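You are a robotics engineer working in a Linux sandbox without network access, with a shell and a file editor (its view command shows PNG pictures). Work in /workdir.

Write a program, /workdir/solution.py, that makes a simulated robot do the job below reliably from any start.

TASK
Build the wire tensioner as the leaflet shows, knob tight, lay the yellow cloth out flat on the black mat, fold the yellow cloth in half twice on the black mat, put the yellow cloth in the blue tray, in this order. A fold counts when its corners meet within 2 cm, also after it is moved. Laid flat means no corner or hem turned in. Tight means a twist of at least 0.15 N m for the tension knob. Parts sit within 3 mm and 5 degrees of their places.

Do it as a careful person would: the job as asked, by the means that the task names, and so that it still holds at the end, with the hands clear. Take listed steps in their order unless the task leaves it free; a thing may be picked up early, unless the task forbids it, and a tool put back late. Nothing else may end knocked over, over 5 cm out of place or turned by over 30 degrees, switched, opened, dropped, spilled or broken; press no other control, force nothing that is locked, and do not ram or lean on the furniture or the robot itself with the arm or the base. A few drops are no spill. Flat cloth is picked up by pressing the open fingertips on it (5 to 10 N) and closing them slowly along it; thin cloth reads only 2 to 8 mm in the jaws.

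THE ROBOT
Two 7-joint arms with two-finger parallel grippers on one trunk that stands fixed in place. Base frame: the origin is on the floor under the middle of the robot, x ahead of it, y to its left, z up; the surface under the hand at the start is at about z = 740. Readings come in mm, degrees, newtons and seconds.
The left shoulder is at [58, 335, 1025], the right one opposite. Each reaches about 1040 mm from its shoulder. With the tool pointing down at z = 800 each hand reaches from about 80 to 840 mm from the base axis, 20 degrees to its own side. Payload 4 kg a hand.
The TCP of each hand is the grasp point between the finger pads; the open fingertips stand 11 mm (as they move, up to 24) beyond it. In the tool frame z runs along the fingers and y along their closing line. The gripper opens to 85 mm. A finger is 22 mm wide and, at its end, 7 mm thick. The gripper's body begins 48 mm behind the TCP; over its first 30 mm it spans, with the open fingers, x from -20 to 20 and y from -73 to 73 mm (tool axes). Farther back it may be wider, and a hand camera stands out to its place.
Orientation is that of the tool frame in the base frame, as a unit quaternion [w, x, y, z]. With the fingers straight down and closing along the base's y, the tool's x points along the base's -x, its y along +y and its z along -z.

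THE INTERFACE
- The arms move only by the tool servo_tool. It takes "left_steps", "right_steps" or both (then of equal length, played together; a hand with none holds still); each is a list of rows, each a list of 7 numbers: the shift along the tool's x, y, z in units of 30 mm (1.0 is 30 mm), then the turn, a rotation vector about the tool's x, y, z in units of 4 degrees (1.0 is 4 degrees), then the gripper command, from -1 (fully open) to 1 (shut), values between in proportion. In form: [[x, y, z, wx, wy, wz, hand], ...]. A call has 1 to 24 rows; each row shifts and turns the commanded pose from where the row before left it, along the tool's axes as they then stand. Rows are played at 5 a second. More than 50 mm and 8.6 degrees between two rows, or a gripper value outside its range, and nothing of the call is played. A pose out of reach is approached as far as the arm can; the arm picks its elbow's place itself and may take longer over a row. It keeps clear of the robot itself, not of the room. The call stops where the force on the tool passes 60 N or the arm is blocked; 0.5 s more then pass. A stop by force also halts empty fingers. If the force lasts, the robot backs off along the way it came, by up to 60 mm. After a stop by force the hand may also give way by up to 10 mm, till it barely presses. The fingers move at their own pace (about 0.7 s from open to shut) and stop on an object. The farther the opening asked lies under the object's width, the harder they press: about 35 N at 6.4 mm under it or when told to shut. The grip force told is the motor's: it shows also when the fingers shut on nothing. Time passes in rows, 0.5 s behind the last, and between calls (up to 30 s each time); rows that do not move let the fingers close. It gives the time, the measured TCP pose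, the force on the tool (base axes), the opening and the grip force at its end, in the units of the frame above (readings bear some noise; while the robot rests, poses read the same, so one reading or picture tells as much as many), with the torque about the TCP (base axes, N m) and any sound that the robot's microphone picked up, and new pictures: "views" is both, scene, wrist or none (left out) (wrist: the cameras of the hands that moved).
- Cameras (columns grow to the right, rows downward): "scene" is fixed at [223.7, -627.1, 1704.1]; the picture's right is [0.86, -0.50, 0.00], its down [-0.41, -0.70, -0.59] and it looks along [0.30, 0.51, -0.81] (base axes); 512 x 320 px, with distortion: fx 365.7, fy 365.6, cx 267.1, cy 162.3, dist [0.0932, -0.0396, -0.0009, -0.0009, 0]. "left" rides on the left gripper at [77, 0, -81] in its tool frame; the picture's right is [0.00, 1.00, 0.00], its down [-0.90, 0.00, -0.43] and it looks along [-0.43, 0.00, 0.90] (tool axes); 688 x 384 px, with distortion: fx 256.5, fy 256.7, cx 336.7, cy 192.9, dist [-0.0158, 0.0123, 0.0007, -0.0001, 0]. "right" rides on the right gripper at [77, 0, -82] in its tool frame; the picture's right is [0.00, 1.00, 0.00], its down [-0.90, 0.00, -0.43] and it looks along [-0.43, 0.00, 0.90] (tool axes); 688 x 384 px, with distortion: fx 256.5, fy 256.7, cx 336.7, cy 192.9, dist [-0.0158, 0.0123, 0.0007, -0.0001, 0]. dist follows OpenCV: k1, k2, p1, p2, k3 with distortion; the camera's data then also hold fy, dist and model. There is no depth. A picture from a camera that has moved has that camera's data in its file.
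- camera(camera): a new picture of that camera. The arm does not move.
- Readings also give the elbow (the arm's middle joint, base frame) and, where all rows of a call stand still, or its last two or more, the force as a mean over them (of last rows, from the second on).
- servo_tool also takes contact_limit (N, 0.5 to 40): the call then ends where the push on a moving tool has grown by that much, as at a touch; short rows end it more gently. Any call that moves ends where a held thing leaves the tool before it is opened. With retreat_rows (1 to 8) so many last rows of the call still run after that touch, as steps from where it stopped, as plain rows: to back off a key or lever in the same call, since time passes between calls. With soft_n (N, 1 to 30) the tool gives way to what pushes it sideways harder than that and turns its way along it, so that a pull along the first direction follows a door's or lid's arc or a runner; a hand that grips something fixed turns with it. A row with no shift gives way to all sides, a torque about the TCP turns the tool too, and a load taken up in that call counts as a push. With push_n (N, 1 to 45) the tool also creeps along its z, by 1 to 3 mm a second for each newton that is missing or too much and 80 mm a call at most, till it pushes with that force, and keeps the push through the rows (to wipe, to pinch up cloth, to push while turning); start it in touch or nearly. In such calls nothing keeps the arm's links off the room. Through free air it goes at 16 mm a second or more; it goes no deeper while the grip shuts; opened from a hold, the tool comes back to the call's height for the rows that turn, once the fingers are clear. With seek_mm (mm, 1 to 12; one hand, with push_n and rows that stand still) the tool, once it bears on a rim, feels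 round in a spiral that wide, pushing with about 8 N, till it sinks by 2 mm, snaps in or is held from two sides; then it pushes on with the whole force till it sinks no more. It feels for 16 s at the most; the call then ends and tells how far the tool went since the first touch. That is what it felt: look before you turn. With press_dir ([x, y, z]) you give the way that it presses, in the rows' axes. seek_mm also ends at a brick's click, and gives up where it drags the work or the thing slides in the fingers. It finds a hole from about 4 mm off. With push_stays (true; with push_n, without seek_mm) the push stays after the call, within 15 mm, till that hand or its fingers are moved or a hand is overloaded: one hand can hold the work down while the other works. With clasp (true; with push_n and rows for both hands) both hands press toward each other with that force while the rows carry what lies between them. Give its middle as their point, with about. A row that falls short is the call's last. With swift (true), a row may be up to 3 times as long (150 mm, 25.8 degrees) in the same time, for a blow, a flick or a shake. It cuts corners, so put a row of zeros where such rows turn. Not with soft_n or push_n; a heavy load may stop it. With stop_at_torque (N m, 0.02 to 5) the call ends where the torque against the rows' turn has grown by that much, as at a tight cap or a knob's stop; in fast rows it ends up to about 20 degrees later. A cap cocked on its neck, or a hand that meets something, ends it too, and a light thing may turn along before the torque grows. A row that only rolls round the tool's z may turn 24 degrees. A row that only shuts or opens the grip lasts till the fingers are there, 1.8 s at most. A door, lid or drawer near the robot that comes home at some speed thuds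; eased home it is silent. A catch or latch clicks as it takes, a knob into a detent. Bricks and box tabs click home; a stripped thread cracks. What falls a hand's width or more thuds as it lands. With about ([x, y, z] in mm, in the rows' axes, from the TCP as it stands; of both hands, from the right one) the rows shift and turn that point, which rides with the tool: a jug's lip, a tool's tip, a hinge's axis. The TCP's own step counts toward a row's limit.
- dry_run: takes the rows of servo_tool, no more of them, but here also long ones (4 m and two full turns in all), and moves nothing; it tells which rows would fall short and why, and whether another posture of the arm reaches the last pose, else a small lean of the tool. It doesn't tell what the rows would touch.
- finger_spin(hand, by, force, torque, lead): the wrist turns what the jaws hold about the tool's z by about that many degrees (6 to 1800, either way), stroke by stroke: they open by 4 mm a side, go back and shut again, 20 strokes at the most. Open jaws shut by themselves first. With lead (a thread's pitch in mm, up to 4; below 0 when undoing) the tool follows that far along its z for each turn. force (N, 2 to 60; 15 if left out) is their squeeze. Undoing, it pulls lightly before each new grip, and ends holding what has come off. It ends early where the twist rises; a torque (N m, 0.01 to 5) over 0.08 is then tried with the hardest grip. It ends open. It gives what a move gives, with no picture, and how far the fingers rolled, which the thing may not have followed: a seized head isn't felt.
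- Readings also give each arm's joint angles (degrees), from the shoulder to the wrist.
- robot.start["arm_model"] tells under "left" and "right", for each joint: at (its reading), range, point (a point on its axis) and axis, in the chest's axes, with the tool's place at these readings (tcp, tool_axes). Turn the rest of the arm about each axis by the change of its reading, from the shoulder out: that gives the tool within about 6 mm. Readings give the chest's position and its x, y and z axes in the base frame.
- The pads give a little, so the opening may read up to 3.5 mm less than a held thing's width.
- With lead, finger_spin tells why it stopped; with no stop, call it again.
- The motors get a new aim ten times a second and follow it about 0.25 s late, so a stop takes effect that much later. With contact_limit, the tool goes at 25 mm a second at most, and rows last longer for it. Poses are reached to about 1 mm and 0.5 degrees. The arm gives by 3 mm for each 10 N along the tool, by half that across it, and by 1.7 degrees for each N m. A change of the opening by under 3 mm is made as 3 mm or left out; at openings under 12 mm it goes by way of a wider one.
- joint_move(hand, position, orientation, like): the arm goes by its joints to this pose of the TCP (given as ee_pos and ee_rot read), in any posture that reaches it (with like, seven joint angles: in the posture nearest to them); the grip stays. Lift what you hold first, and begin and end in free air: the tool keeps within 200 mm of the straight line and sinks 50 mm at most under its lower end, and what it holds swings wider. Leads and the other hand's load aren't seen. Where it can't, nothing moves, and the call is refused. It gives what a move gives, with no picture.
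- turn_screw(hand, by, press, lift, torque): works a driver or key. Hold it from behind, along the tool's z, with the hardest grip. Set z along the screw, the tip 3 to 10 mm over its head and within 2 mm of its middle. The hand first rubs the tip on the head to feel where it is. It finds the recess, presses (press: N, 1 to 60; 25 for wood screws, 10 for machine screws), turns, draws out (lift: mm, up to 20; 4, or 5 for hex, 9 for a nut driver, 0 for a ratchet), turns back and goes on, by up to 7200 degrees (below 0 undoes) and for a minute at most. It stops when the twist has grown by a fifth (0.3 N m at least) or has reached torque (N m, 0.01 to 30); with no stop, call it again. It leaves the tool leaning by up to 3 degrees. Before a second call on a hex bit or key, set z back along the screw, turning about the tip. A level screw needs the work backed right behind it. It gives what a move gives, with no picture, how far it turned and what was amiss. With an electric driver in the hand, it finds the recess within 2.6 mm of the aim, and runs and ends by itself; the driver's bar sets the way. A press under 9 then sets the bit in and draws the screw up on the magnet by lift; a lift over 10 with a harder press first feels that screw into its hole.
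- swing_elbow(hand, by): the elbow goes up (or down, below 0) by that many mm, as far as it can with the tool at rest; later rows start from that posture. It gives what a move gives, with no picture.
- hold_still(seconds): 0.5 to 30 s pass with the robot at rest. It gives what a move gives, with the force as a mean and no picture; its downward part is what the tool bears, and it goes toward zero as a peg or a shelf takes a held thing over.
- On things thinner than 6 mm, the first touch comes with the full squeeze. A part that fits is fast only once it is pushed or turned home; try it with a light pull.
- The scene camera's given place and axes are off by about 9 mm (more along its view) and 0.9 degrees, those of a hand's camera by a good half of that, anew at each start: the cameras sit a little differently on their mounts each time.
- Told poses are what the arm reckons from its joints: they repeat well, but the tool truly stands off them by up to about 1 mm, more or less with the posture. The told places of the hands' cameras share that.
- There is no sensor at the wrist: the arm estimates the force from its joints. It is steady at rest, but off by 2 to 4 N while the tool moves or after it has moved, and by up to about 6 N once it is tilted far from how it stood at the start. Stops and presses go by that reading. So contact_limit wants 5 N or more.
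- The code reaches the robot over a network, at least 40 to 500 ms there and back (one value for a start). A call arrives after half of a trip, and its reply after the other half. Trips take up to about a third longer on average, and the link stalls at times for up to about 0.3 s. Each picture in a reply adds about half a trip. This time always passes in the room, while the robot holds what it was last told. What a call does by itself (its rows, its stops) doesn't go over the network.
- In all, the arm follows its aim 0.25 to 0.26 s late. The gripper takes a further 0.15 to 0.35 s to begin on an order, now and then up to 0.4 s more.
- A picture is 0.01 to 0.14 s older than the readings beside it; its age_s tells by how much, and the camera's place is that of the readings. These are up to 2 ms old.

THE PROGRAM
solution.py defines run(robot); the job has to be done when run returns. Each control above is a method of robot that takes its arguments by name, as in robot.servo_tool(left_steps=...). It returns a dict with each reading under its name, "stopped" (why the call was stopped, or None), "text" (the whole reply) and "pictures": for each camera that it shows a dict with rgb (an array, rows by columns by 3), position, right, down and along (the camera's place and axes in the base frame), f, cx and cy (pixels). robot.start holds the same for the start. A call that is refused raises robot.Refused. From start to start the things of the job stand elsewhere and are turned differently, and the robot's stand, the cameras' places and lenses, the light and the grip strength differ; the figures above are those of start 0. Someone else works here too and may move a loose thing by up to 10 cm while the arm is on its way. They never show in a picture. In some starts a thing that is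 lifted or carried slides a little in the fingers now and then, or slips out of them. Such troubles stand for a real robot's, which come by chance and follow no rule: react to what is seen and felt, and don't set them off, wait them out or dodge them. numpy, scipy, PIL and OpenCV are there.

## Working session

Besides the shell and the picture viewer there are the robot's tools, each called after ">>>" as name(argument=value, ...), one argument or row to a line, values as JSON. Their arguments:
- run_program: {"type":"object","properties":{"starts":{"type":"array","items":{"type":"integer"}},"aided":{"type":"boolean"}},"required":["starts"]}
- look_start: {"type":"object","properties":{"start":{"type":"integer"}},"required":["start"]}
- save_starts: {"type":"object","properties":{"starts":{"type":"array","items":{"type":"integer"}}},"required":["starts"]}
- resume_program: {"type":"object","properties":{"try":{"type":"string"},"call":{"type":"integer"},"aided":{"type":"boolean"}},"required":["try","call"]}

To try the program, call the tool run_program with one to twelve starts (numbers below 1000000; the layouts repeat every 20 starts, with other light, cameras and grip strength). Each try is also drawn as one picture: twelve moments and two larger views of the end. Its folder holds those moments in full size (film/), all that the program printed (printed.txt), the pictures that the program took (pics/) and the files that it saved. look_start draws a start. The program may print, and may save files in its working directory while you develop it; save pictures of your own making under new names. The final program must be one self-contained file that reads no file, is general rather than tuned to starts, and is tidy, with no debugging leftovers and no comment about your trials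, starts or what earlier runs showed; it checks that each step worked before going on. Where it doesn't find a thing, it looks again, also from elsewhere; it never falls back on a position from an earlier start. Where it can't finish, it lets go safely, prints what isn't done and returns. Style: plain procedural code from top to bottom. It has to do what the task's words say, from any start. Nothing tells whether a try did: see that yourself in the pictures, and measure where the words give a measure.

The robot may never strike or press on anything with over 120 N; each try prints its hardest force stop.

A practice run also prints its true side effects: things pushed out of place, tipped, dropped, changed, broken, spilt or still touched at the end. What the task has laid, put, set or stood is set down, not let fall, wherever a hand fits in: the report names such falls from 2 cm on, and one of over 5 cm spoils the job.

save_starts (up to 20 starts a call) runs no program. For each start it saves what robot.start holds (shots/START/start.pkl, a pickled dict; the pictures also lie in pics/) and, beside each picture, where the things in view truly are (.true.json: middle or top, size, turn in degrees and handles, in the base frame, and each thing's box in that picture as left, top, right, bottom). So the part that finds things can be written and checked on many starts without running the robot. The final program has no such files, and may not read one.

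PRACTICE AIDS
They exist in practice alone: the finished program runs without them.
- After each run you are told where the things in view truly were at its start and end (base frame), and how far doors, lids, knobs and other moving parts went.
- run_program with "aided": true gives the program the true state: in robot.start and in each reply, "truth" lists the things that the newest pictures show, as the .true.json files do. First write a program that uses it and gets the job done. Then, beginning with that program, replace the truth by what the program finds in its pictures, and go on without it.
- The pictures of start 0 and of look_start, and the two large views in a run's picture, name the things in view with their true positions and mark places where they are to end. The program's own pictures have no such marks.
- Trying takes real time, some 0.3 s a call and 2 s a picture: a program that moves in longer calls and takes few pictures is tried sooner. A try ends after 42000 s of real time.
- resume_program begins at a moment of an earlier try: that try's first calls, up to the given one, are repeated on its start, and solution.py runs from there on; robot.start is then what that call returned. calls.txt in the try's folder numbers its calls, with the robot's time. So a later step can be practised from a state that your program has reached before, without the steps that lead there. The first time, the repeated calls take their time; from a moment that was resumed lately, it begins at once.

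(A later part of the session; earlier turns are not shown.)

```bash
cd /workdir; ls dev; wc -l dev/p*.py
```

```text
c1.py
c2.py
c3.py
c4.py
c5.py
c6.py
c7.py
c8.py
cl.py
dbg.py
e1.py
e2.py
e3.py
e4.py
e5.py
e6.py
e7.py
e8.py
e9.py
last.sh
lg.sh
lib0.py
mk.sh
mont.py
off.py
p1_core.py
p2_survey.py
p3_parts.py
p4_tensioner.py
p5_cloth.py
p6_handling.py
rep.py
st.py
state.py
t_cloth.py
t_parts.py
vw.py
  363 dev/p1_core.py
  156 dev/p2_survey.py
  147 dev/p3_parts.py
  363 dev/p4_tensioner.py
  104 dev/p5_cloth.py
  308 dev/p6_handling.py
 1441 total
```

```bash
cd /workdir/dev; cat p1_core.py
```

```text
"""Build the wire tensioner, lay the cloth out flat, fold it twice and put it in the tray.

Lengths are in mm, angles in degrees and forces in newtons, all in the base frame.
A pose is [x, y, z, yaw, lean about x, lean about y]; all angles zero is fingers straight down.
"""
import cv2
import numpy as np
from scipy import ndimage
from scipy.optimize import least_squares
from scipy.spatial.transform import Rotation

HANDS = ("left", "right")
SIDE = {"left": 1, "right": -1}
DOWN = np.diag([-1.0, 1.0, -1.0])
CAMERA_OFFSET = 77.0
SHOULDER = {hand: np.array([58.0, 335.0 * SIDE[hand], 1025.0]) for hand in HANDS}
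WRIST_BEHIND_TCP, WRIST_REACH = 338.0, 738.0

bot = None
arm = {hand: {"pose": np.zeros(6), "grip": -1.0, "mount": np.zeros(6)} for hand in HANDS}
world = {"table": 740.0, "mat_z": 742.0, "wood": np.array([130.0, 90.0, 55.0]), "parts": [], "foot": None}


class Trouble(Exception):
    """A step that could not be done."""


# ---------------------------------------------------------------- geometry

def unit(v):
    v = np.asarray(v, float)
    return v / max(np.linalg.norm(v), 1e-9)


def heading(angle):
    return np.array([np.cos(np.radians(angle)), np.sin(np.radians(angle))])


def bearing(v):
    return float(np.degrees(np.arctan2(v[1], v[0])))


def wrap(angle, period=360.0):
    return (angle + period / 2) % period - period / 2


def distance(a, b):
    return float(np.linalg.norm(np.asarray(a, float)[:2] - np.asarray(b, float)[:2]))


def pose_at(xy, z, yaw, lean=(0.0, 0.0)):
    return np.array([xy[0], xy[1], z, yaw, lean[0], lean[1]], float)


def lean_toward(direction, angle):
    """The lean that swings the fingertips toward a level direction."""
    d = unit(direction[:2])
    return angle * np.array([d[1], -d[0]])


def axes_of(pose):
    lean = Rotation.from_rotvec([pose[4], pose[5], 0.0], degrees=True)
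    return (lean * Rotation.from_euler("z", pose[3], degrees=True)).as_matrix() @ DOWN


def pose_from(position, axes, near_yaw):
    lean = lean_toward(axes[:, 2], np.degrees(np.arccos(np.clip(-axes[2, 2], -1, 1))))
    upright = Rotation.from_rotvec([*-lean, 0.0], degrees=True).as_matrix() @ axes
    return pose_at(position, position[2], near_yaw + wrap(bearing(-upright[:, 0]) - near_yaw), lean)


def tip_reach(gap):
    """How far the fingertips stand beyond the TCP at this opening."""
    return float(np.interp(gap, [0, 17, 25, 34, 42, 55, 68, 85], [24.3, 24.5, 24.2, 23.3, 22.5, 20.1, 17, 11]))


def grip_for(gap):
    return float(np.clip(1 - gap / 42.5, -1, 1))


def middle_yaw(hand, xy):
    """The yaw in the middle of the wrist's range at this place."""
    return bearing(xy[:2] - SHOULDER[hand][:2]) + 165 * SIDE[hand]


def wrist_yaws(hand, xy, yaw, period=180.0):
    """The yaws, a period apart, that the wrist reaches at this place; the nearest to its present one first."""
    middle = middle_yaw(hand, xy)
    options = np.arange(middle - 150 + (yaw - middle + 150) % period, middle + 150, period)
    return sorted(options, key=lambda option: abs(option - arm[hand]["pose"][3]))


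def reaches(hand, pose):
    return np.linalg.norm(pose[:3] - WRIST_BEHIND_TCP * axes_of(pose)[:, 2] - SHOULDER[hand]) < WRIST_REACH


def tip_pose(hand, xy, height, yaw, level=False):
    """The pose that holds the shut fingertips this high over the mat, pointing down or as little outward as the reach asks.

    If level, the tool leans only about its closing line, so that both fingertips stay equally high."""
    outward = xy[:2] - SHOULDER[hand][:2]
    if level:
        outward = heading(yaw) * np.copysign(1, heading(yaw) @ outward)
    for angle in range(0, 26 if level else 56, 2):
        pose = pose_at(xy, world["mat_z"] + height + 11 * np.sin(np.radians(angle)), yaw, lean_toward(outward, angle))
        pose[:3] -= tip_reach(0) * axes_of(pose)[:, 2]
        if reaches(hand, pose):
            break
    return pose


# ---------------------------------------------------------------- motion

def note(reply):
    """Keep the readings of a reply."""
    for hand in HANDS:
        if hand + "_ee_pos" in reply:
            state, position = arm[hand], reply[hand + "_ee_pos"]
            state["joints"] = np.array(reply[hand + "_joint angles"], float)
            wound = middle_yaw(hand, position) - SIDE[hand] * state["joints"][6]
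            w, x, y, z = reply[hand + "_ee_rot"]
            state["pose"] = pose_from(position, Rotation.from_quat([x, y, z, w]).as_matrix(), wound)
            state["gap"] = reply[hand + "_finger_gap"]
            state["squeeze"] = reply[hand + "_gripper_force"]
            state["force"] = np.array(reply.get(hand + "_mean force", reply[hand + "_force"]), float)
            state["torque"] = np.array(reply[hand + "_ft_torque"], float)
    return reply


def row_between(a, b, grip):
    axes = axes_of(a)
    turn = Rotation.from_matrix(axes.T @ axes_of(b)).as_rotvec(degrees=True)
    return [float(v) for v in (*(axes.T @ (b[:3] - a[:3]) / 30), *(turn / 4), grip)]


def plan(paths, step):
    """Cut the hands' paths (equally many poses each) into equally many short steps."""
    tracks = {hand: [arm[hand]["pose"]] for hand in paths}
    for goals in zip(*paths.values()):
        moves = [np.asarray(goal, float) - tracks[hand][-1] for hand, goal in zip(paths, goals)]
        count = max(max(np.linalg.norm(m[:3]) / step, (abs(m[3]) + np.hypot(m[4], m[5])) / 8.3) for m in moves)
        count = max(1, int(np.ceil(count)))
        for hand, m in zip(paths, moves):
            start = tracks[hand][-1]
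            tracks[hand] += [start + m * (k + 1) / count for k in range(count)]
    return tracks


def follow(paths, step=40.0, **options):
    """Move the hands along their paths together. Returns why the motion stopped, or None."""
    tracks = plan(paths, step)
    count = len(next(iter(tracks.values()))) - 1
    for first in range(0, count, 24):
        last = min(first + 24, count)
        steps = {}
        for hand, track in tracks.items():
            steps[hand + "_steps"] = [row_between(track[k], track[k + 1], arm[hand]["grip"]) for k in range(first, last)]
        reply = note(bot.servo_tool(**steps, **options))
        if reply["stopped"]:
            return reply["stopped"]
    return None


def miss(hand, pose):
    """How far the hand is from a pose, a degree counted as a millimetre."""
    return float(np.linalg.norm(arm[hand]["pose"] - pose))


def move(paths, step=40.0, within=4.0):
    """Move the hands through free air and make sure that they arrive. Returns whether they did."""
    ends = {hand: path[-1:] for hand, path in paths.items()}
    stopped = follow(paths, step)
    for _ in range(3):
        if stopped or all(miss(hand, ends[hand][0]) <= within for hand in paths):
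            break
        stopped = follow(ends, step)
    return all(miss(hand, ends[hand][0]) <= max(within, 2.0) for hand in paths)


def go(hand, *path, **options):
    return move({hand: path}, **options)


def lower(hand, pose, step, limit):
    """Move toward a pose till the hand bears on something, going on after stops that were no touch. Returns whether it does."""
    for _ in range(4):
        before = arm[hand]["pose"].copy()
        if not follow({hand: [pose]}, step, contact_limit=limit):
            return False
        if miss(hand, before) < 2.5 or miss(hand, pose) < 5:
            break
    return True


def at_height(hand, z):
    pose = arm[hand]["pose"].copy()
    pose[2] = z
    return pose


def travel(hand, pose, height, **options):
    """Rise to at least this height, cross over and come down to the pose."""
    path = [at_height(hand, height)] if arm[hand]["pose"][2] < height - 3 else []
    if pose[2] < height:
        path.append(pose_at(pose, height, pose[3], pose[4:]))
    return go(hand, *path, pose, **options)


def cross_over(poses, height, **options):
    """The same for several hands at once."""
    paths = {}
    for hand, pose in poses.items():
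        paths[hand] = [at_height(hand, max(height, arm[hand]["pose"][2])), pose_at(pose, max(height, pose[2]), pose[3], pose[4:]), pose]
    return move(paths, **options)


def set_jaws(gaps, rows=1, **options):
    """Bring the jaws to these openings, evenly over so many rows."""
    steps = {}
    for hand, gap in gaps.items():
        grips = np.linspace(arm[hand]["grip"], grip_for(gap), rows + 1)[1:]
        steps[hand + "_steps"] = [[0.0] * 6 + [float(g)] for g in grips]
        arm[hand]["grip"] = grip_for(gap)
    return note(bot.servo_tool(**steps, **options))


def hold(hand, rows, **options):
    """Rows that stand still, for the options that press or feel."""
    return note(bot.servo_tool(**{hand + "_steps": [[0.0] * 6 + [arm[hand]["grip"]]] * rows}, **options))


def roll(hand, angle, step, **options):
    """Turn the hand about its own axis, clockwise as seen from behind it. Returns why it stopped, or None."""
    count = int(np.ceil(abs(angle) / step))
    rows = [[0.0] * 5 + [float(angle / count / 4), arm[hand]["grip"]]] * count
    return note(bot.servo_tool(**{hand + "_steps": rows}, **options))["stopped"]


def rest(seconds=0.5):
    return note(bot.hold_still(seconds=seconds))


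def park_pose(hand):
    return pose_at([380, 430 * SIDE[hand]], 1060, 90 * SIDE[hand])


def reset_posture(hand):
    """Bring the arm by its joints to its parking pose, elbow up and wrist well inside its range."""
    pose = park_pose(hand)
    x, y, z, w = Rotation.from_matrix(axes_of(pose)).as_quat()
    note(bot.joint_move(hand=hand, position=[float(v) for v in pose[:3]], orientation=[w, x, y, z],
                        like=[-35, 12, -25, 98, 5, 72, 85]))


def park(hand):
    travel(hand, park_pose(hand), 960, step=48, within=15)


def feel_surface(hand, xy):
    """The height of the bare surface here, by a touch with the shut fingers."""
    yaw = arm[hand]["pose"][3]
    arm[hand]["grip"] = 1.0
    travel(hand, pose_at(xy, world["table"] + 45, yaw), 900)
    if not follow({hand: [pose_at(xy, world["table"] + 5, yaw)]}, 2.5, contact_limit=7):
        raise Trouble("no surface under the hand")
    return arm[hand]["pose"][2] - tip_reach(0)


# ---------------------------------------------------------------- cameras

def shoot(hand):
    """A picture from a hand's camera, with the pose and opening that the hand had."""
    picture = dict(bot.camera(camera=hand)["pictures"][hand], hand=hand, gap=arm[hand]["gap"])
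    offset, turn = arm[hand]["camera"]
    axes = np.column_stack([picture["right"], picture["down"], picture["along"]]) @ turn.T
    picture["pose"] = pose_from(picture["position"] - axes @ offset, axes, arm[hand]["pose"][3])
    return picture


def note_cameras(reply):
    """Keep where each camera is meant to sit in its tool's frame."""
    for hand in HANDS:
        picture, pose = reply["pictures"][hand], arm[hand]["pose"]
        seen_axes = np.column_stack([picture["right"], picture["down"], picture["along"]])
        arm[hand]["camera"] = (axes_of(pose).T @ (picture["position"] - pose[:3]), axes_of(pose).T @ seen_axes)


def camera_frame(picture, mount=None):
    """The camera's place and its axes (as columns), corrected for how it sits on its mount."""
    mount = arm[picture["hand"]]["mount"] if mount is None else mount
    axes = np.column_stack([picture["right"], picture["down"], picture["along"]])
    return picture["position"] + axes @ mount[:3], axes @ Rotation.from_rotvec(mount[3:], degrees=True).as_matrix()


def project(picture, points, mount=None):
    place, axes = camera_frame(picture, mount)
    seen = (np.asarray(points, float) - place) @ axes
    depth = np.maximum(seen[..., 2], 1.0)
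    x, y = np.clip(seen[..., 0] / depth, -2, 2), np.clip(seen[..., 1] / depth, -2, 2)
    k1, k2, p1, p2, k3 = picture["dist"]
    r2 = x * x + y * y
    scale = 1 + r2 * (k1 + r2 * (k2 + r2 * k3))
    u = x * scale + 2 * p1 * x * y + p2 * (r2 + 2 * x * x)
    v = y * scale + p1 * (r2 + 2 * y * y) + 2 * p2 * x * y
    return np.stack([picture["f"] * u + picture["cx"], picture["fy"] * v + picture["cy"]], -1)


def rays(picture, pixels, mount=None):
    """The camera's place and the directions in which it sees these pixels."""
    place, axes = camera_frame(picture, mount)
    lens = np.array([[picture["f"], 0, picture["cx"]], [0, picture["fy"], picture["cy"]], [0, 0, 1]])
    flat = cv2.undistortPoints(np.asarray(pixels, float).reshape(-1, 1, 2), lens, np.asarray(picture["dist"], float))
    return place, np.column_stack([flat.reshape(-1, 2), np.ones(len(flat))]) @ axes.T


def on_level(picture, pixels, z, mount=None):
    place, directions = rays(picture, pixels, mount)
    return place + directions * ((z - place[2]) / directions[:, 2])[:, None]


def with_z(points, z):
    points = np.asarray(points, float)
    return np.concatenate([points[..., :2], np.full(points.shape[:-1] + (1,), float(z))], -1)


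def sample(image, pixels):
    pixels = np.asarray(pixels, np.float32)
    grid = pixels.reshape(-1, pixels.shape[-2], 2)
    values = cv2.remap(image, grid[..., 0], grid[..., 1], cv2.INTER_LINEAR)
    return values.reshape(pixels.shape[:-1] + image.shape[2:])


def clear_of_fingers(picture):
    """1 where the hand's own fingers do not hide the picture."""
    height, width = picture["rgb"].shape[:2]
    mask = np.ones((height, width), np.float32)
    half = picture["gap"] / 2
    for side in (-1, 1):
        outline = [(half * 1.85 - 24, 196 + half * 0.6), (half * 2.15 + 42, 196 + half * 0.6),
                   (half * 3.3 + 70, 255 + half * 1.1), (half * 3.0 + 240, 345 + half * 0.4),
                   (half * 3.0 + 240, height), (half * 1.85 - 24, height)]
        cv2.fillPoly(mask, [np.int32([(picture["cx"] + side * u, v) for u, v in outline])], 0)
    mask[-32:, 200:-200] = 0
    mask[[0, -1]] = 0
    mask[:, [0, -1]] = 0
    return mask


def top_view(picture, centre, half, z, scale=1.0):
    """The level z seen from straight above: rows run along x, columns along y, scale mm apart.

    Returns the colours, where they are valid, and the place of the first pixel."""
    offsets = np.arange(-half, half + scale / 2, scale)
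    grid = np.stack(np.meshgrid(centre[0] + offsets, centre[1] + offsets, indexing="ij"), -1)
    pixels = project(picture, with_z(grid, z))
    return sample(picture["rgb"].astype(np.float32), pixels), sample(clear_of_fingers(picture), pixels) > 0.99, grid[0, 0]


def viewing_pose(xy, height, yaw, back=0.0):
    """The pose that holds the camera this high straight over a place, the tool tipped back by so much."""
    pose = pose_at(xy, height, yaw, lean_toward(heading(yaw), -back))
    pose[:3] -= axes_of(pose) @ [CAMERA_OFFSET, 0, -81]
    return pose
```

```bash
cd /workdir/dev; cat p5_cloth.py p6_handling.py; cat c8.py cl.py dbg.py mk.sh
```

```text
# ---------------------------------------------------------------- seeing the cloth

LONG_SIDE, SHORT_SIDE = 340.0, 290.0


def yellow_in(picture, centre, half, z):
    """Where a top view shows the cloth's colour, where it is valid, and the place of each of its pixels."""
    rgb, valid, origin = top_view(picture, centre, half, z)
    places = origin + np.moveaxis(np.indices(valid.shape), 0, -1)
    red, green, blue = np.moveaxis(blur(rgb, 0.7) + 4, -1, 0)
    wood = world["wood"] + 4
    yellower = green - blue * wood[1] / wood[2]
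    yellow = (yellower > 0.08 * green) & (ndimage.maximum_filter(yellower, 5) > 0.2 * green) & (green - blue > 15)
    warm = (red - blue > 0.25 * red) & (red - blue > 15) & (within_rectangle(places, world["mat"]) > 5)
    past_blur = red - blue > 0.35 * ndimage.maximum_filter(red - blue, 5)
    return (yellow | warm) & past_blur & (red > green) & valid, valid, places


def cloth_in(pictures, centre, half, height=1.0):
    """The outline of the cloth, each spot taken from the nearest camera that sees it; None if there is hardly any."""
    yellow, nearest = False, np.inf
    for picture in pictures:
        seen, valid, places = yellow_in(picture, centre, half, world["mat_z"] + height)
        away = np.where(valid, np.linalg.norm(places - picture["position"][:2], axis=-1), np.inf)
        yellow, nearest = np.where(away < nearest, seen, yellow), np.minimum(away, nearest)
    patch = largest(closed(opened(yellow, 1), 3))
    return outline_of(patch, places[0, 0]) if patch.sum() > 2500 else None


def area_of(outline):
    return cv2.contourArea(np.float32(outline))


def outline_of(patch, origin):
    """Points a millimetre apart round a patch, anticlockwise."""
    points = max(cv2.findContours(np.uint8(patch), cv2.RETR_EXTERNAL, cv2.CHAIN_APPROX_NONE)[0], key=len)[:, 0, ::-1]
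    points = ndimage.gaussian_filter1d(points + origin, 1.5, axis=0, mode="wrap")
    if cv2.contourArea(np.float32(points), oriented=True) < 0:
        points = points[::-1]
    points = np.vstack([points, points[:1]])
    run = np.append(0, np.cumsum(np.linalg.norm(np.diff(points, axis=0), axis=1)))
    return np.column_stack([np.interp(np.arange(0, run[-1], 1.0), run, points[:, k]) for k in (0, 1)])


def tips_of(outline):
    """The outline's pointed places, each with how much it looks like a corner of the cloth lying flat (0 to 1)."""
    ahead, behind = np.roll(outline, -22, 0) - outline, np.roll(outline, 22, 0) - outline
    angles = np.degrees(np.angle((behind @ [1, 1j]) / (ahead @ [1, 1j]))) % 360
    tips = []
    for index in np.flatnonzero((angles < 130) & (angles == ndimage.minimum_filter1d(angles, 45, mode="wrap"))):
        sides, middles, crooked = [], [], 0.0
        for way in (1, -1):
            points = outline.take(index + way * np.arange(5, 45), 0, mode="wrap")
            _, spread, axes = np.linalg.svd(points - points.mean(0), full_matrices=False)
            sides.append(axes[0] * np.sign(axes[0] @ (points[-1] - points[0])))
            middles.append(points.mean(0))
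            crooked += spread[1] / np.sqrt(len(points))
        angle = (bearing(sides[1]) - bearing(sides[0])) % 360
        run = np.linalg.lstsq(np.column_stack([sides[0], -sides[1]]), middles[1] - middles[0], rcond=None)[0]
        blunt = np.linalg.norm(outline - middles[0] - run[0] * sides[0], axis=1).min()
        doubt = (max(angle - 95, 0) / 15) ** 2 + (max(80 - angle, 0) / 50) ** 2 + (max(blunt - 2, 0) / 8) ** 2 + (crooked / 3) ** 2
        tips.append({"at": outline[index], "index": index, "angle": angle, "blunt": blunt, "score": 1 / (1 + doubt),
                     "inward": unit(unit(ahead[index]) + unit(behind[index]))})
    return tips


def stretch_of(outline, first, last):
    """The outline from one tip on to another."""
    return outline.take(first["index"] + np.arange((last["index"] - first["index"]) % len(outline) + 1), 0, mode="wrap")


def inward_of(stretch):
    """The direction from a stretch of outline into the cloth."""
    return heading(bearing(stretch[-1] - stretch[0]) + 90)


def corners_of(outline):
    """The outline's four outermost points, anticlockwise, if it is taken for a rectangle."""
    angle = cv2.minAreaRect(np.float32(outline))[2]
    return np.array([outline[np.argmax(outline @ heading(angle + 45 + 90 * k))] for k in range(4)])


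def is_rectangle(outline, sides, play):
    """Whether the outline is that of a rectangle with these sides, with every corner and every hem out."""
    corners = corners_of(outline)
    lengths = np.linalg.norm(np.roll(corners, -1, 0) - corners, axis=1)
    lacking = min((np.tile(order, 2) - lengths for order in (sides, sides[::-1])), key=lambda v: np.abs(v).max())
    tips = [tip for tip in tips_of(outline) if tip["angle"] < 112 and tip["blunt"] < 7]
    pointed = [any(distance(tip["at"], corner) < 8 for tip in tips) for corner in corners]
    log("rectangle", lacking, pointed, area_of(outline) / np.prod(sides))
    return all(pointed) and np.abs(lacking).max() < play and area_of(outline) > np.prod(np.array(sides) - play / 2)


def look_at_mat():
    """Look down on the mat with both hands. Returns the cloth's outline, or None."""
    poses = {}
    for hand in HANDS:
        arm[hand]["grip"] = -1.0
        xy = (min(world["mat"]["middle"][0], 560), world["mat"]["middle"][1] + 10 + 100 * SIDE[hand])
        poses[hand] = viewing_pose(xy, world["table"] + 380, 90 * SIDE[hand], 10)
    cross_over(poses, over_stud(), step=48, within=15)
    return cloth_in([shoot(hand) for hand in HANDS], world["mat"]["middle"], 330)


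# ---------------------------------------------------------------- handling the cloth

PINCH_GAP, PINCH_FORCE = 48.0, 9.0


def pinch_from(place, direction, share=1.0, gap=PINCH_GAP):
    """A pinch with one fingertip at this place and the other a gap away; share is how much of the way the first one sweeps."""
    return {"at": place + gap / 2 * unit(direction), "line": bearing(direction), "gap": gap, "share": share}


def pinch_along_hem(stretch, inward):
    """A pinch that gathers the corner at the start of a stretch of outline along its hem."""
    along = unit(stretch[56] - stretch[8])
    return pinch_from(stretch[8] + 9 * unit(inward - along * (inward @ along)), along)


def pinch_across_tip(outline, index, gap=PINCH_GAP):
    """A pinch that takes a point of the outline from both sides."""
    before, after = outline.take([index - 35, index + 35], 0, mode="wrap")
    across = unit(after - before)
    inward = heading(bearing(across) + 90)
    middle = (before + after) / 2
    middle = middle + max(20 - (middle - outline[index]) @ inward, 0) * inward
    return pinch_from(middle - gap / 2 * across, across, 0.5, gap)


def fit_hand(hand, pinch, turn, goal, near_yaw=None):
    """The pinch with a yaw at which this hand can make it and then bring it, turned by so much, to the goal; or None."""
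    low, tall = foot_obstacles()
    options = []
    for yaw in np.arange(-540, 540, 180) + (pinch["line"] + 90) % 180:
        strain = max(abs(yaw - middle_yaw(hand, pinch["at"])), abs(yaw + turn - middle_yaw(hand, goal)))
        room = room_for_hand(pinch["at"], yaw, pinch["gap"], low, tall)
        if strain < 168 and room > 4 and reaches(hand, tip_pose(hand, pinch["at"], 0, yaw, level=True)):
            options.append((strain + 2 * max(25 - room, 0) if near_yaw is None else abs(yaw - near_yaw), yaw))
    return dict(pinch, yaw=min(options)[1]) if options else None


def sweep_jaws(pinches, opening, force):
    """Shut or open the jaws slowly with the fingertips pressed on the cloth, each finger going its share of the way."""
    steps = {}
    for hand, pinch in pinches.items():
        shares = np.concatenate([np.zeros(3), np.linspace(0, 1, 12), [1]])
        gaps = (pinch["gap"] + 6) * shares if opening else pinch["gap"] * (1 - shares)
        drift = (pinch["share"] - 0.5) * np.sign(heading(pinch["line"]) @ heading(pinch["yaw"] + 90))
        steps[hand + "_steps"] = [[0.0, float(drift * (before - gap) / 30), 0.0, 0.0, 0.0, 0.0, grip_for(gap)]
                                  for before, gap in zip(gaps, gaps[1:])]
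        arm[hand]["grip"] = grip_for(gaps[-1])
    if note(bot.servo_tool(**steps, push_n=force))["stopped"]:
        set_jaws({hand: pinch["gap"] * opening for hand, pinch in pinches.items()}, 5)


def gripping(hands):
    return all(0.6 < arm[hand]["gap"] < 30 for hand in hands)


def hover(pinches, height):
    for hand, pinch in pinches.items():
        arm[hand]["grip"] = grip_for(pinch["gap"])
    poses = {hand: tip_pose(hand, pinch["at"], height, pinch["yaw"], level=True) for hand, pinch in pinches.items()}
    return cross_over(poses, over_stud(), step=48)


def pinch_up(pinches):
    """Press the open fingertips on the cloth and shut them along it. Returns whether every hand has hold of it."""
    if not hover(pinches, 28):
        log("hover missed", [(arm[h]["pose"], pinches[h]) for h in pinches])
        return False
    follow({hand: [tip_pose(hand, pinch["at"], 1, pinch["yaw"], level=True)] for hand, pinch in pinches.items()}, 5, contact_limit=8)
    sweep_jaws(pinches, False, PINCH_FORCE)
    log("pinched", [(h, arm[h]["gap"], arm[h]["pose"].round()) for h in pinches])
    return gripping(pinches)


def carry(stations, step):
    """Take the held cloth through these stations, each a pose for every hand. Returns whether they all still hold it."""
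    for poses in stations:
        for _ in range(3):
            if not follow({hand: [pose] for hand, pose in poses.items()}, step) or not gripping(poses):
                break
        if max(miss(h, poses[h]) for h in poses) > 12: log("short", [(poses[h].round(), arm[h]["pose"].round()) for h in poses], DBG["reply"]["text"].split("time_s")[0][:200])
        if not gripping(poses):
            return False
    return True


def let_go():
    """Set down on the mat whatever the hands still hold, and open them."""
    holders = [hand for hand in HANDS if gripping([hand])]
    if len(holders) == 1 and arm[holders[0]]["pose"][2] > world["mat_z"] + 50:
        hand = holders[0]
        other = HANDS[hand == "left"]
        park(other)
        drape(hand, arm[hand]["pose"][3], arm[hand]["pose"][2] - world["mat_z"])
    elif holders:
        follow({hand: [tip_pose(hand, arm[hand]["pose"], 8, arm[hand]["pose"][3])] for hand in holders}, 20, contact_limit=8)
    set_jaws({hand: 60 for hand in HANDS})


# ---------------------------------------------------------------- laying the cloth out flat

def drape_line(hand):
    """Where this hand ends when it drapes the cloth across the mat, and the direction in which it goes."""
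    middle = world["mat"]["middle"]
    return np.array([min(middle[0] + 185, 720), middle[1] + 20 + 150 * SIDE[hand]]), heading(38 * SIDE[hand])


def drape(hand, yaw, length):
    """Let the cloth hang from one hand and trail it out over the mat, so that its lowest corner ends up showing."""
    end, way = drape_line(hand)
    run = min(length + 110, 500)
    here = arm[hand]["pose"]
    lifted = [tip_pose(hand, here, 150, here[3]), tip_pose(hand, (here[:2] + end - run * way) / 2, length, (here[3] + yaw) / 2)]
    lifted = [pose for pose in lifted if pose[2] > here[2]]
    stations = [(run, length), (run - 45, length - 25), (45, 45), (0, 6)]
    carry([{hand: pose} for pose in lifted + [tip_pose(hand, end - back * way, height, yaw) for back, height in stations]], 35)
    tlog("draped")
    set_jaws({hand: 50})


def heap_in(picture, centre, half):
    """The middle of the heap of cloth in this picture, or None."""
    outline = cloth_in([picture], centre, half, 25)
    if outline is None or area_of(outline) < 6000:
        return None
    inside = np.zeros((2 * half + 1, 2 * half + 1), np.uint8)
    cv2.fillPoly(inside, [np.int32(outline - centre + half)[:, ::-1]], 1)
    depth = ndimage.distance_transform_edt(np.pad(inside, 1))[1:-1, 1:-1]
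    return centre - half + np.array(np.unravel_index(depth.argmax(), depth.shape))


def find_heap():
    """Look over the table for the cloth. Returns the hand on its side, and its middle."""
    for hand, y in (("left", 340), ("left", 120), ("left", 540), ("right", -150), ("right", -400)):
        xy = np.array([min(world["mat"]["middle"][0], 540), world["mat"]["middle"][1] + y])
        arm[hand]["grip"] = -1.0
        park(HANDS[hand == "left"])
        travel(hand, viewing_pose(xy, world["table"] + 440, 90 * SIDE[hand], 10), over_stud(), step=48, within=15)
        heap = heap_in(shoot(hand), xy + (80, 0), 400)
        if heap is not None:
            return hand, heap
    raise Trouble("the yellow cloth was not found")


def fetch_cloth():
    """Take the cloth from where it lies in a heap and drape it over the mat."""
    for attempt in range(6):
        hand, heap = find_heap()
        for _ in range(3):
            yaw = bearing(heap - SHOULDER[hand][:2]) + 180 * SIDE[hand]
            arm[hand]["grip"] = grip_for(54)
            travel(hand, tip_pose(hand, heap, 150, yaw, level=True), over_stud())
            before, heap = heap, heap_in(shoot(hand), heap, 220)
            if heap is None or distance(heap, before) < 25:
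                break
        if heap is None:
            continue
        go(hand, tip_pose(hand, heap, 70, yaw, level=True))
        lower(hand, tip_pose(hand, heap, 0 if attempt else 18, yaw, level=True), 5, 7)
        set_jaws({hand: 0}, 6)
        log("heap", heap, arm[hand]["gap"], arm[hand]["pose"])
        if gripping([hand]) and carry([{hand: tip_pose(hand, heap, height, yaw)} for height in (100, 330)], 30):
            drape(hand, 120 * SIDE[hand], 360)
            return
        let_go()
    raise Trouble("the yellow cloth could not be picked up")


def cloth_middle(depth, width):
    """Where the middle of a cloth this deep and wide should lie: on the mat, within reach and away from the tensioner."""
    mat = world["mat"]
    play = np.maximum((mat["sides"] - (depth, width)) / 2 - 14, 0)
    return np.clip((520, max(mat["middle"][1] + 15, 30)), mat["middle"] - play, mat["middle"] + play)


def plan_spread(pinches, inward, depth):
    """Share two pinches out between the hands, so that the cloth, which lies inward of them, can be laid along x; or None."""
    for first, second in sorted((pinches, pinches[::-1]), key=lambda pair: -pair[0]["at"][1]):
        turn = wrap(90 - bearing(first["at"] - second["at"]))
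        middle = cloth_middle(depth, LONG_SIDE + SHORT_SIDE - depth)
        way = -np.sign(heading(bearing(inward) + turn)[0])
        fitted = {hand: fit_hand(hand, pinch, turn, middle + (way * depth / 2, 130 * SIDE[hand]))
                  for hand, pinch in zip(HANDS, (first, second))}
        if abs(turn) < 115 and all(fitted.values()):
            return {"pinches": fitted, "turn": turn, "way": way, "middle": middle, "depth": depth}
    return None


def pair_poses(middle, half, turn, height, yaws, level=False):
    """Poses for both hands, half this far to either side of a middle; unturned, the left one lies toward +y."""
    return {hand: tip_pose(hand, middle + half * heading(turn + 90 * SIDE[hand]), height, yaws[hand] + turn, level) for hand in HANDS}


def held_pair():
    """The middle between both hands' fingertips, half their distance, how far the pair is turned, and their yaws if it were not."""
    left, right = [(arm[hand]["pose"][:3] + tip_reach(0) * axes_of(arm[hand]["pose"])[:, 2])[:2] for hand in HANDS]
    turn = wrap(bearing(left - right) - 90)
    return (left + right) / 2, distance(left, right) / 2, turn, {hand: arm[hand]["pose"][3] - turn for hand in HANDS}


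def lift_pair(goal, goal_turn, height):
    """Raise the cloth between both hands and bring it, hanging free, over the goal. Returns whether they still hold it."""
    middle, half, turn, yaws = held_pair()
    via = (middle + world["mat"]["middle"]) / 2 if distance(middle, goal) > 150 else middle
    count = int(abs(goal_turn - turn) // 25) + 1
    stations = [pair_poses((middle + via) / 2, half - 1, turn, 0.45 * height, yaws), pair_poses(via, half - 1, turn, height, yaws)]
    for share in np.arange(1, count + 1) / count:
        stations.append(pair_poses(via + share * (goal - via), half - 1, turn + share * (goal_turn - turn), height, yaws))
    return carry(stations, 35)


def spread(job):
    """Lift the cloth by two pinches and trail it out over the mat."""
    depth, forward = job["depth"], np.array([job["way"], 0.0])
    end = job["middle"] + (depth / 2 - 9) * forward
    if pinch_up(job["pinches"]):
        _, half, _, yaws = held_pair()
        stations = [pair_poses(end - back * forward, half - 1, 0, height, yaws, level=height < 50)
                    for back, height in ((depth + 15, depth - 40), (70, 45), (0, 3))]
        if lift_pair(end - (depth + 55) * forward, 0, depth + 5) and carry(stations, 25):
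            sweep_jaws(job["pinches"], True, 3)
            world["last held"] = end
            return
    let_go()


def hem_spread(outline, tips):
    """The spread by the stretch of outline that looks most like a whole hem, or None."""
    jobs = []
    for first in tips:
        for last in tips:
            stretch = stretch_of(outline, first, last)
            chord = distance(first["at"], last["at"])
            if not (215 < chord < LONG_SIDE + 15 and len(stretch) < 1.25 * chord):
                continue
            inward = inward_of(stretch)
            length = min((LONG_SIDE, SHORT_SIDE), key=lambda side: abs(side - len(stretch) + 3))
            bulge = -((stretch - stretch[0]) @ inward).min()
            doubt = ((length - len(stretch)) / 35) ** 2 + (bulge / 25) ** 2
            score = np.sqrt(first["score"] * last["score"]) / (1 + doubt)
            score *= 0.5 if distance(stretch.mean(0), world["last held"]) < 50 else 1.0
            pinches = [pinch_along_hem(stretch, inward), pinch_along_hem(stretch[::-1], inward)]
            job = plan_spread(pinches, inward, LONG_SIDE + SHORT_SIDE - length)
            if job and score > 0.25:
                jobs.append(dict(job, score=score - abs(job["turn"]) / 1000))
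    return max(jobs, key=lambda job: job["score"], default=None)


def diagonal_spread(outline):
    """The spread by the two ends of the cloth if it lies stretched out from corner to corner, or None."""
    apart = np.linalg.norm(outline[::3, None] - outline[None, ::3], axis=-1)
    ends = 3 * np.array(np.unravel_index(apart.argmax(), apart.shape))
    if apart.max() < 365:
        return None
    across = heading(bearing(outline[ends[0]] - outline[ends[1]]) + 90)
    pinches = [dict(pinch_across_tip(outline, end), share=0.5) for end in ends]
    return plan_spread(pinches, across * -np.sign(across[0]), 250) or plan_spread(pinches, across * np.sign(across[0]), 250)


def drape_by_tip(outline, tips, skip):
    """Drape the cloth from one of its tips, the most corner-like but for so many. Returns whether a hand could get at one."""
    tips = [tip for tip in tips if distance(tip["at"], world["last held"]) > 50] or tips
    tips = sorted(tips, key=lambda tip: -tip["score"])
    for tip in tips[skip % len(tips):] + tips if tips else []:
        for hand in HANDS:
            end, way = drape_line(hand)
            turn = wrap(bearing(-way) - bearing(tip["inward"]))
            pinch = fit_hand(hand, pinch_across_tip(outline, tip["index"]), turn, end)
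            if pinch:
                park(HANDS[hand == "left"])
                if pinch_up({hand: pinch}):
                    drape(hand, pinch["yaw"] + turn, 440)
                    world["last held"] = end
                else:
                    let_go()
                return True
    return False


def lay_flat():
    """Work the cloth open on the mat till it lies flat. Returns its outline."""
    world["last held"] = drape_line("left")[0]
    best_area, stalls, drapes = 0.0, 0, 0
    for _ in range(24):
        outline = look_at_mat()
        tlog("VIEW")
        if outline is None or np.mean(within_rectangle(outline, world["mat"]) > -25) < 0.6:
            fetch_cloth()
            continue
        on_mat = within_rectangle(outline, world["mat"]).min() > -2
        if area_of(outline) > 80000 and is_rectangle(outline, (LONG_SIDE, SHORT_SIDE), 14) and on_mat:
            return outline
        stalls = 0 if area_of(outline) > 1.02 * best_area else stalls + 1
        best_area = max(best_area, area_of(outline))
        tips = tips_of(outline)
        patience = 5 if area_of(outline) > 0.8 * LONG_SIDE * SHORT_SIDE else 2
        hem, diagonal = hem_spread(outline, tips), diagonal_spread(outline)
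        job = hem if hem and (hem["score"] > 0.5 or not diagonal or area_of(outline) > 60000) else diagonal
        log("choice", area_of(outline) / LONG_SIDE / SHORT_SIDE, stalls, hem and round(hem["score"], 2), bool(diagonal), job and (job is hem, job["turn"], job["way"], job["depth"]))
        if job and stalls < patience:
            spread(job)
            continue
        if not drape_by_tip(outline, tips, drapes // 2):
            fetch_cloth()
        best_area, stalls, drapes = 0.0, 0, drapes + 1
    raise Trouble("the cloth does not lie flat")
def run(robot):
    begin(robot); survey(); search_table(False); park("right")
    try:
        fetch_cloth(); lay_flat(); log("FLAT")
    except Trouble as e: log("TROUBLE", e)
def variant(robot):
    return int(abs(robot.start["left_ee_pos"][0] * 10 + robot.start["right_ee_pos"][1] * 10))
def tlog(tag):
    c = tcloth()
    if c: log(tag, c[0].round().astype(int).tolist(), c[1], c[2], [round(arm[h]["gap"], 1) for h in HANDS])
def peek(tag, cam="scene"):
    r = bot.camera(camera=cam); truth_of(r); DBG["n"] += 1
    cv2.imwrite("s%03d_%s_%s.png" % (DBG["n"], cam[0], tag), r["pictures"][cam]["rgb"][..., ::-1]); tlog(tag)


# ---------------------------------------------------------------- dev only
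import pickle, time
np.set_printoptions(precision=1, suppress=True, linewidth=200)
DBG = {"n": 0, "truth": {}, "t0": time.time(), "time": 0}
_note = note
def note(reply):
    DBG["time"] = reply.get("time_s", DBG["time"]); DBG["reply"] = reply
    odd = [k + ":" + str(v) for k, v in reply.items() if "sound" in k or "hear" in k]
    if reply.get("stopped") and "torque grew" not in reply["stopped"] and "force on the tool changed" not in reply["stopped"]: odd.append(reply["stopped"])
    if odd: log("!!", *odd)
    return _note(reply)
def truth_of(reply):
    t = reply.get("truth") or []
    if isinstance(t, dict): t = t["things"]
    T = {}
    for x in t: T.setdefault(x["name"], []).append(x)
    DBG["truth"].update(T)
    return T
_shoot = shoot
class _Tap:
    def __init__(s, r): s.r = r; s.Refused = r.Refused; s.start = r.start
    def __getattr__(s, k): return getattr(s.r, k)
    def camera(s, camera):
        DBG["cam"] = s.r.camera(camera=camera); return DBG["cam"]
def begin(robot):
    global bot
    bot = _Tap(robot); note(robot.start)
    if "left" in robot.start.get("pictures", {}) and "right" in robot.start["pictures"]: note_cameras(robot.start)
def shoot(hand, tag=""):
    picture = _shoot(hand); reply = DBG["cam"]
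    import inspect
    DBG["n"] += 1
    name = "s%03d_%s_%s" % (DBG["n"], hand[0], tag or inspect.stack()[1].function)
    T = truth_of(reply)
    meta = {k: v for k, v in picture.items() if k != "rgb"}
    pickle.dump({"pic": meta, "truth": T, "arm": arm, "world": world, "time": DBG["time"]}, open(name + ".pkl", "wb"))
    cv2.imwrite(name + ".png", picture["rgb"][..., ::-1])
    return picture
def log(*a):
    with open("log.txt", "a") as f: print("[%.0f|%.0f|s%d]" % (DBG["time"], time.time() - DBG["t0"], DBG["n"]), *a, file=f)
def tcloth():
    c = DBG["truth"].get("yellow cloth", [None])[0]
    return c and (np.array(c["own_corners"]), c["lies_open"], c["top_z"])
#!/bin/bash
cd /workdir/dev; cat p[0-9]*.py dbg.py "$@" > ../solution.py; python3 -m py_compile ../solution.py; date
```

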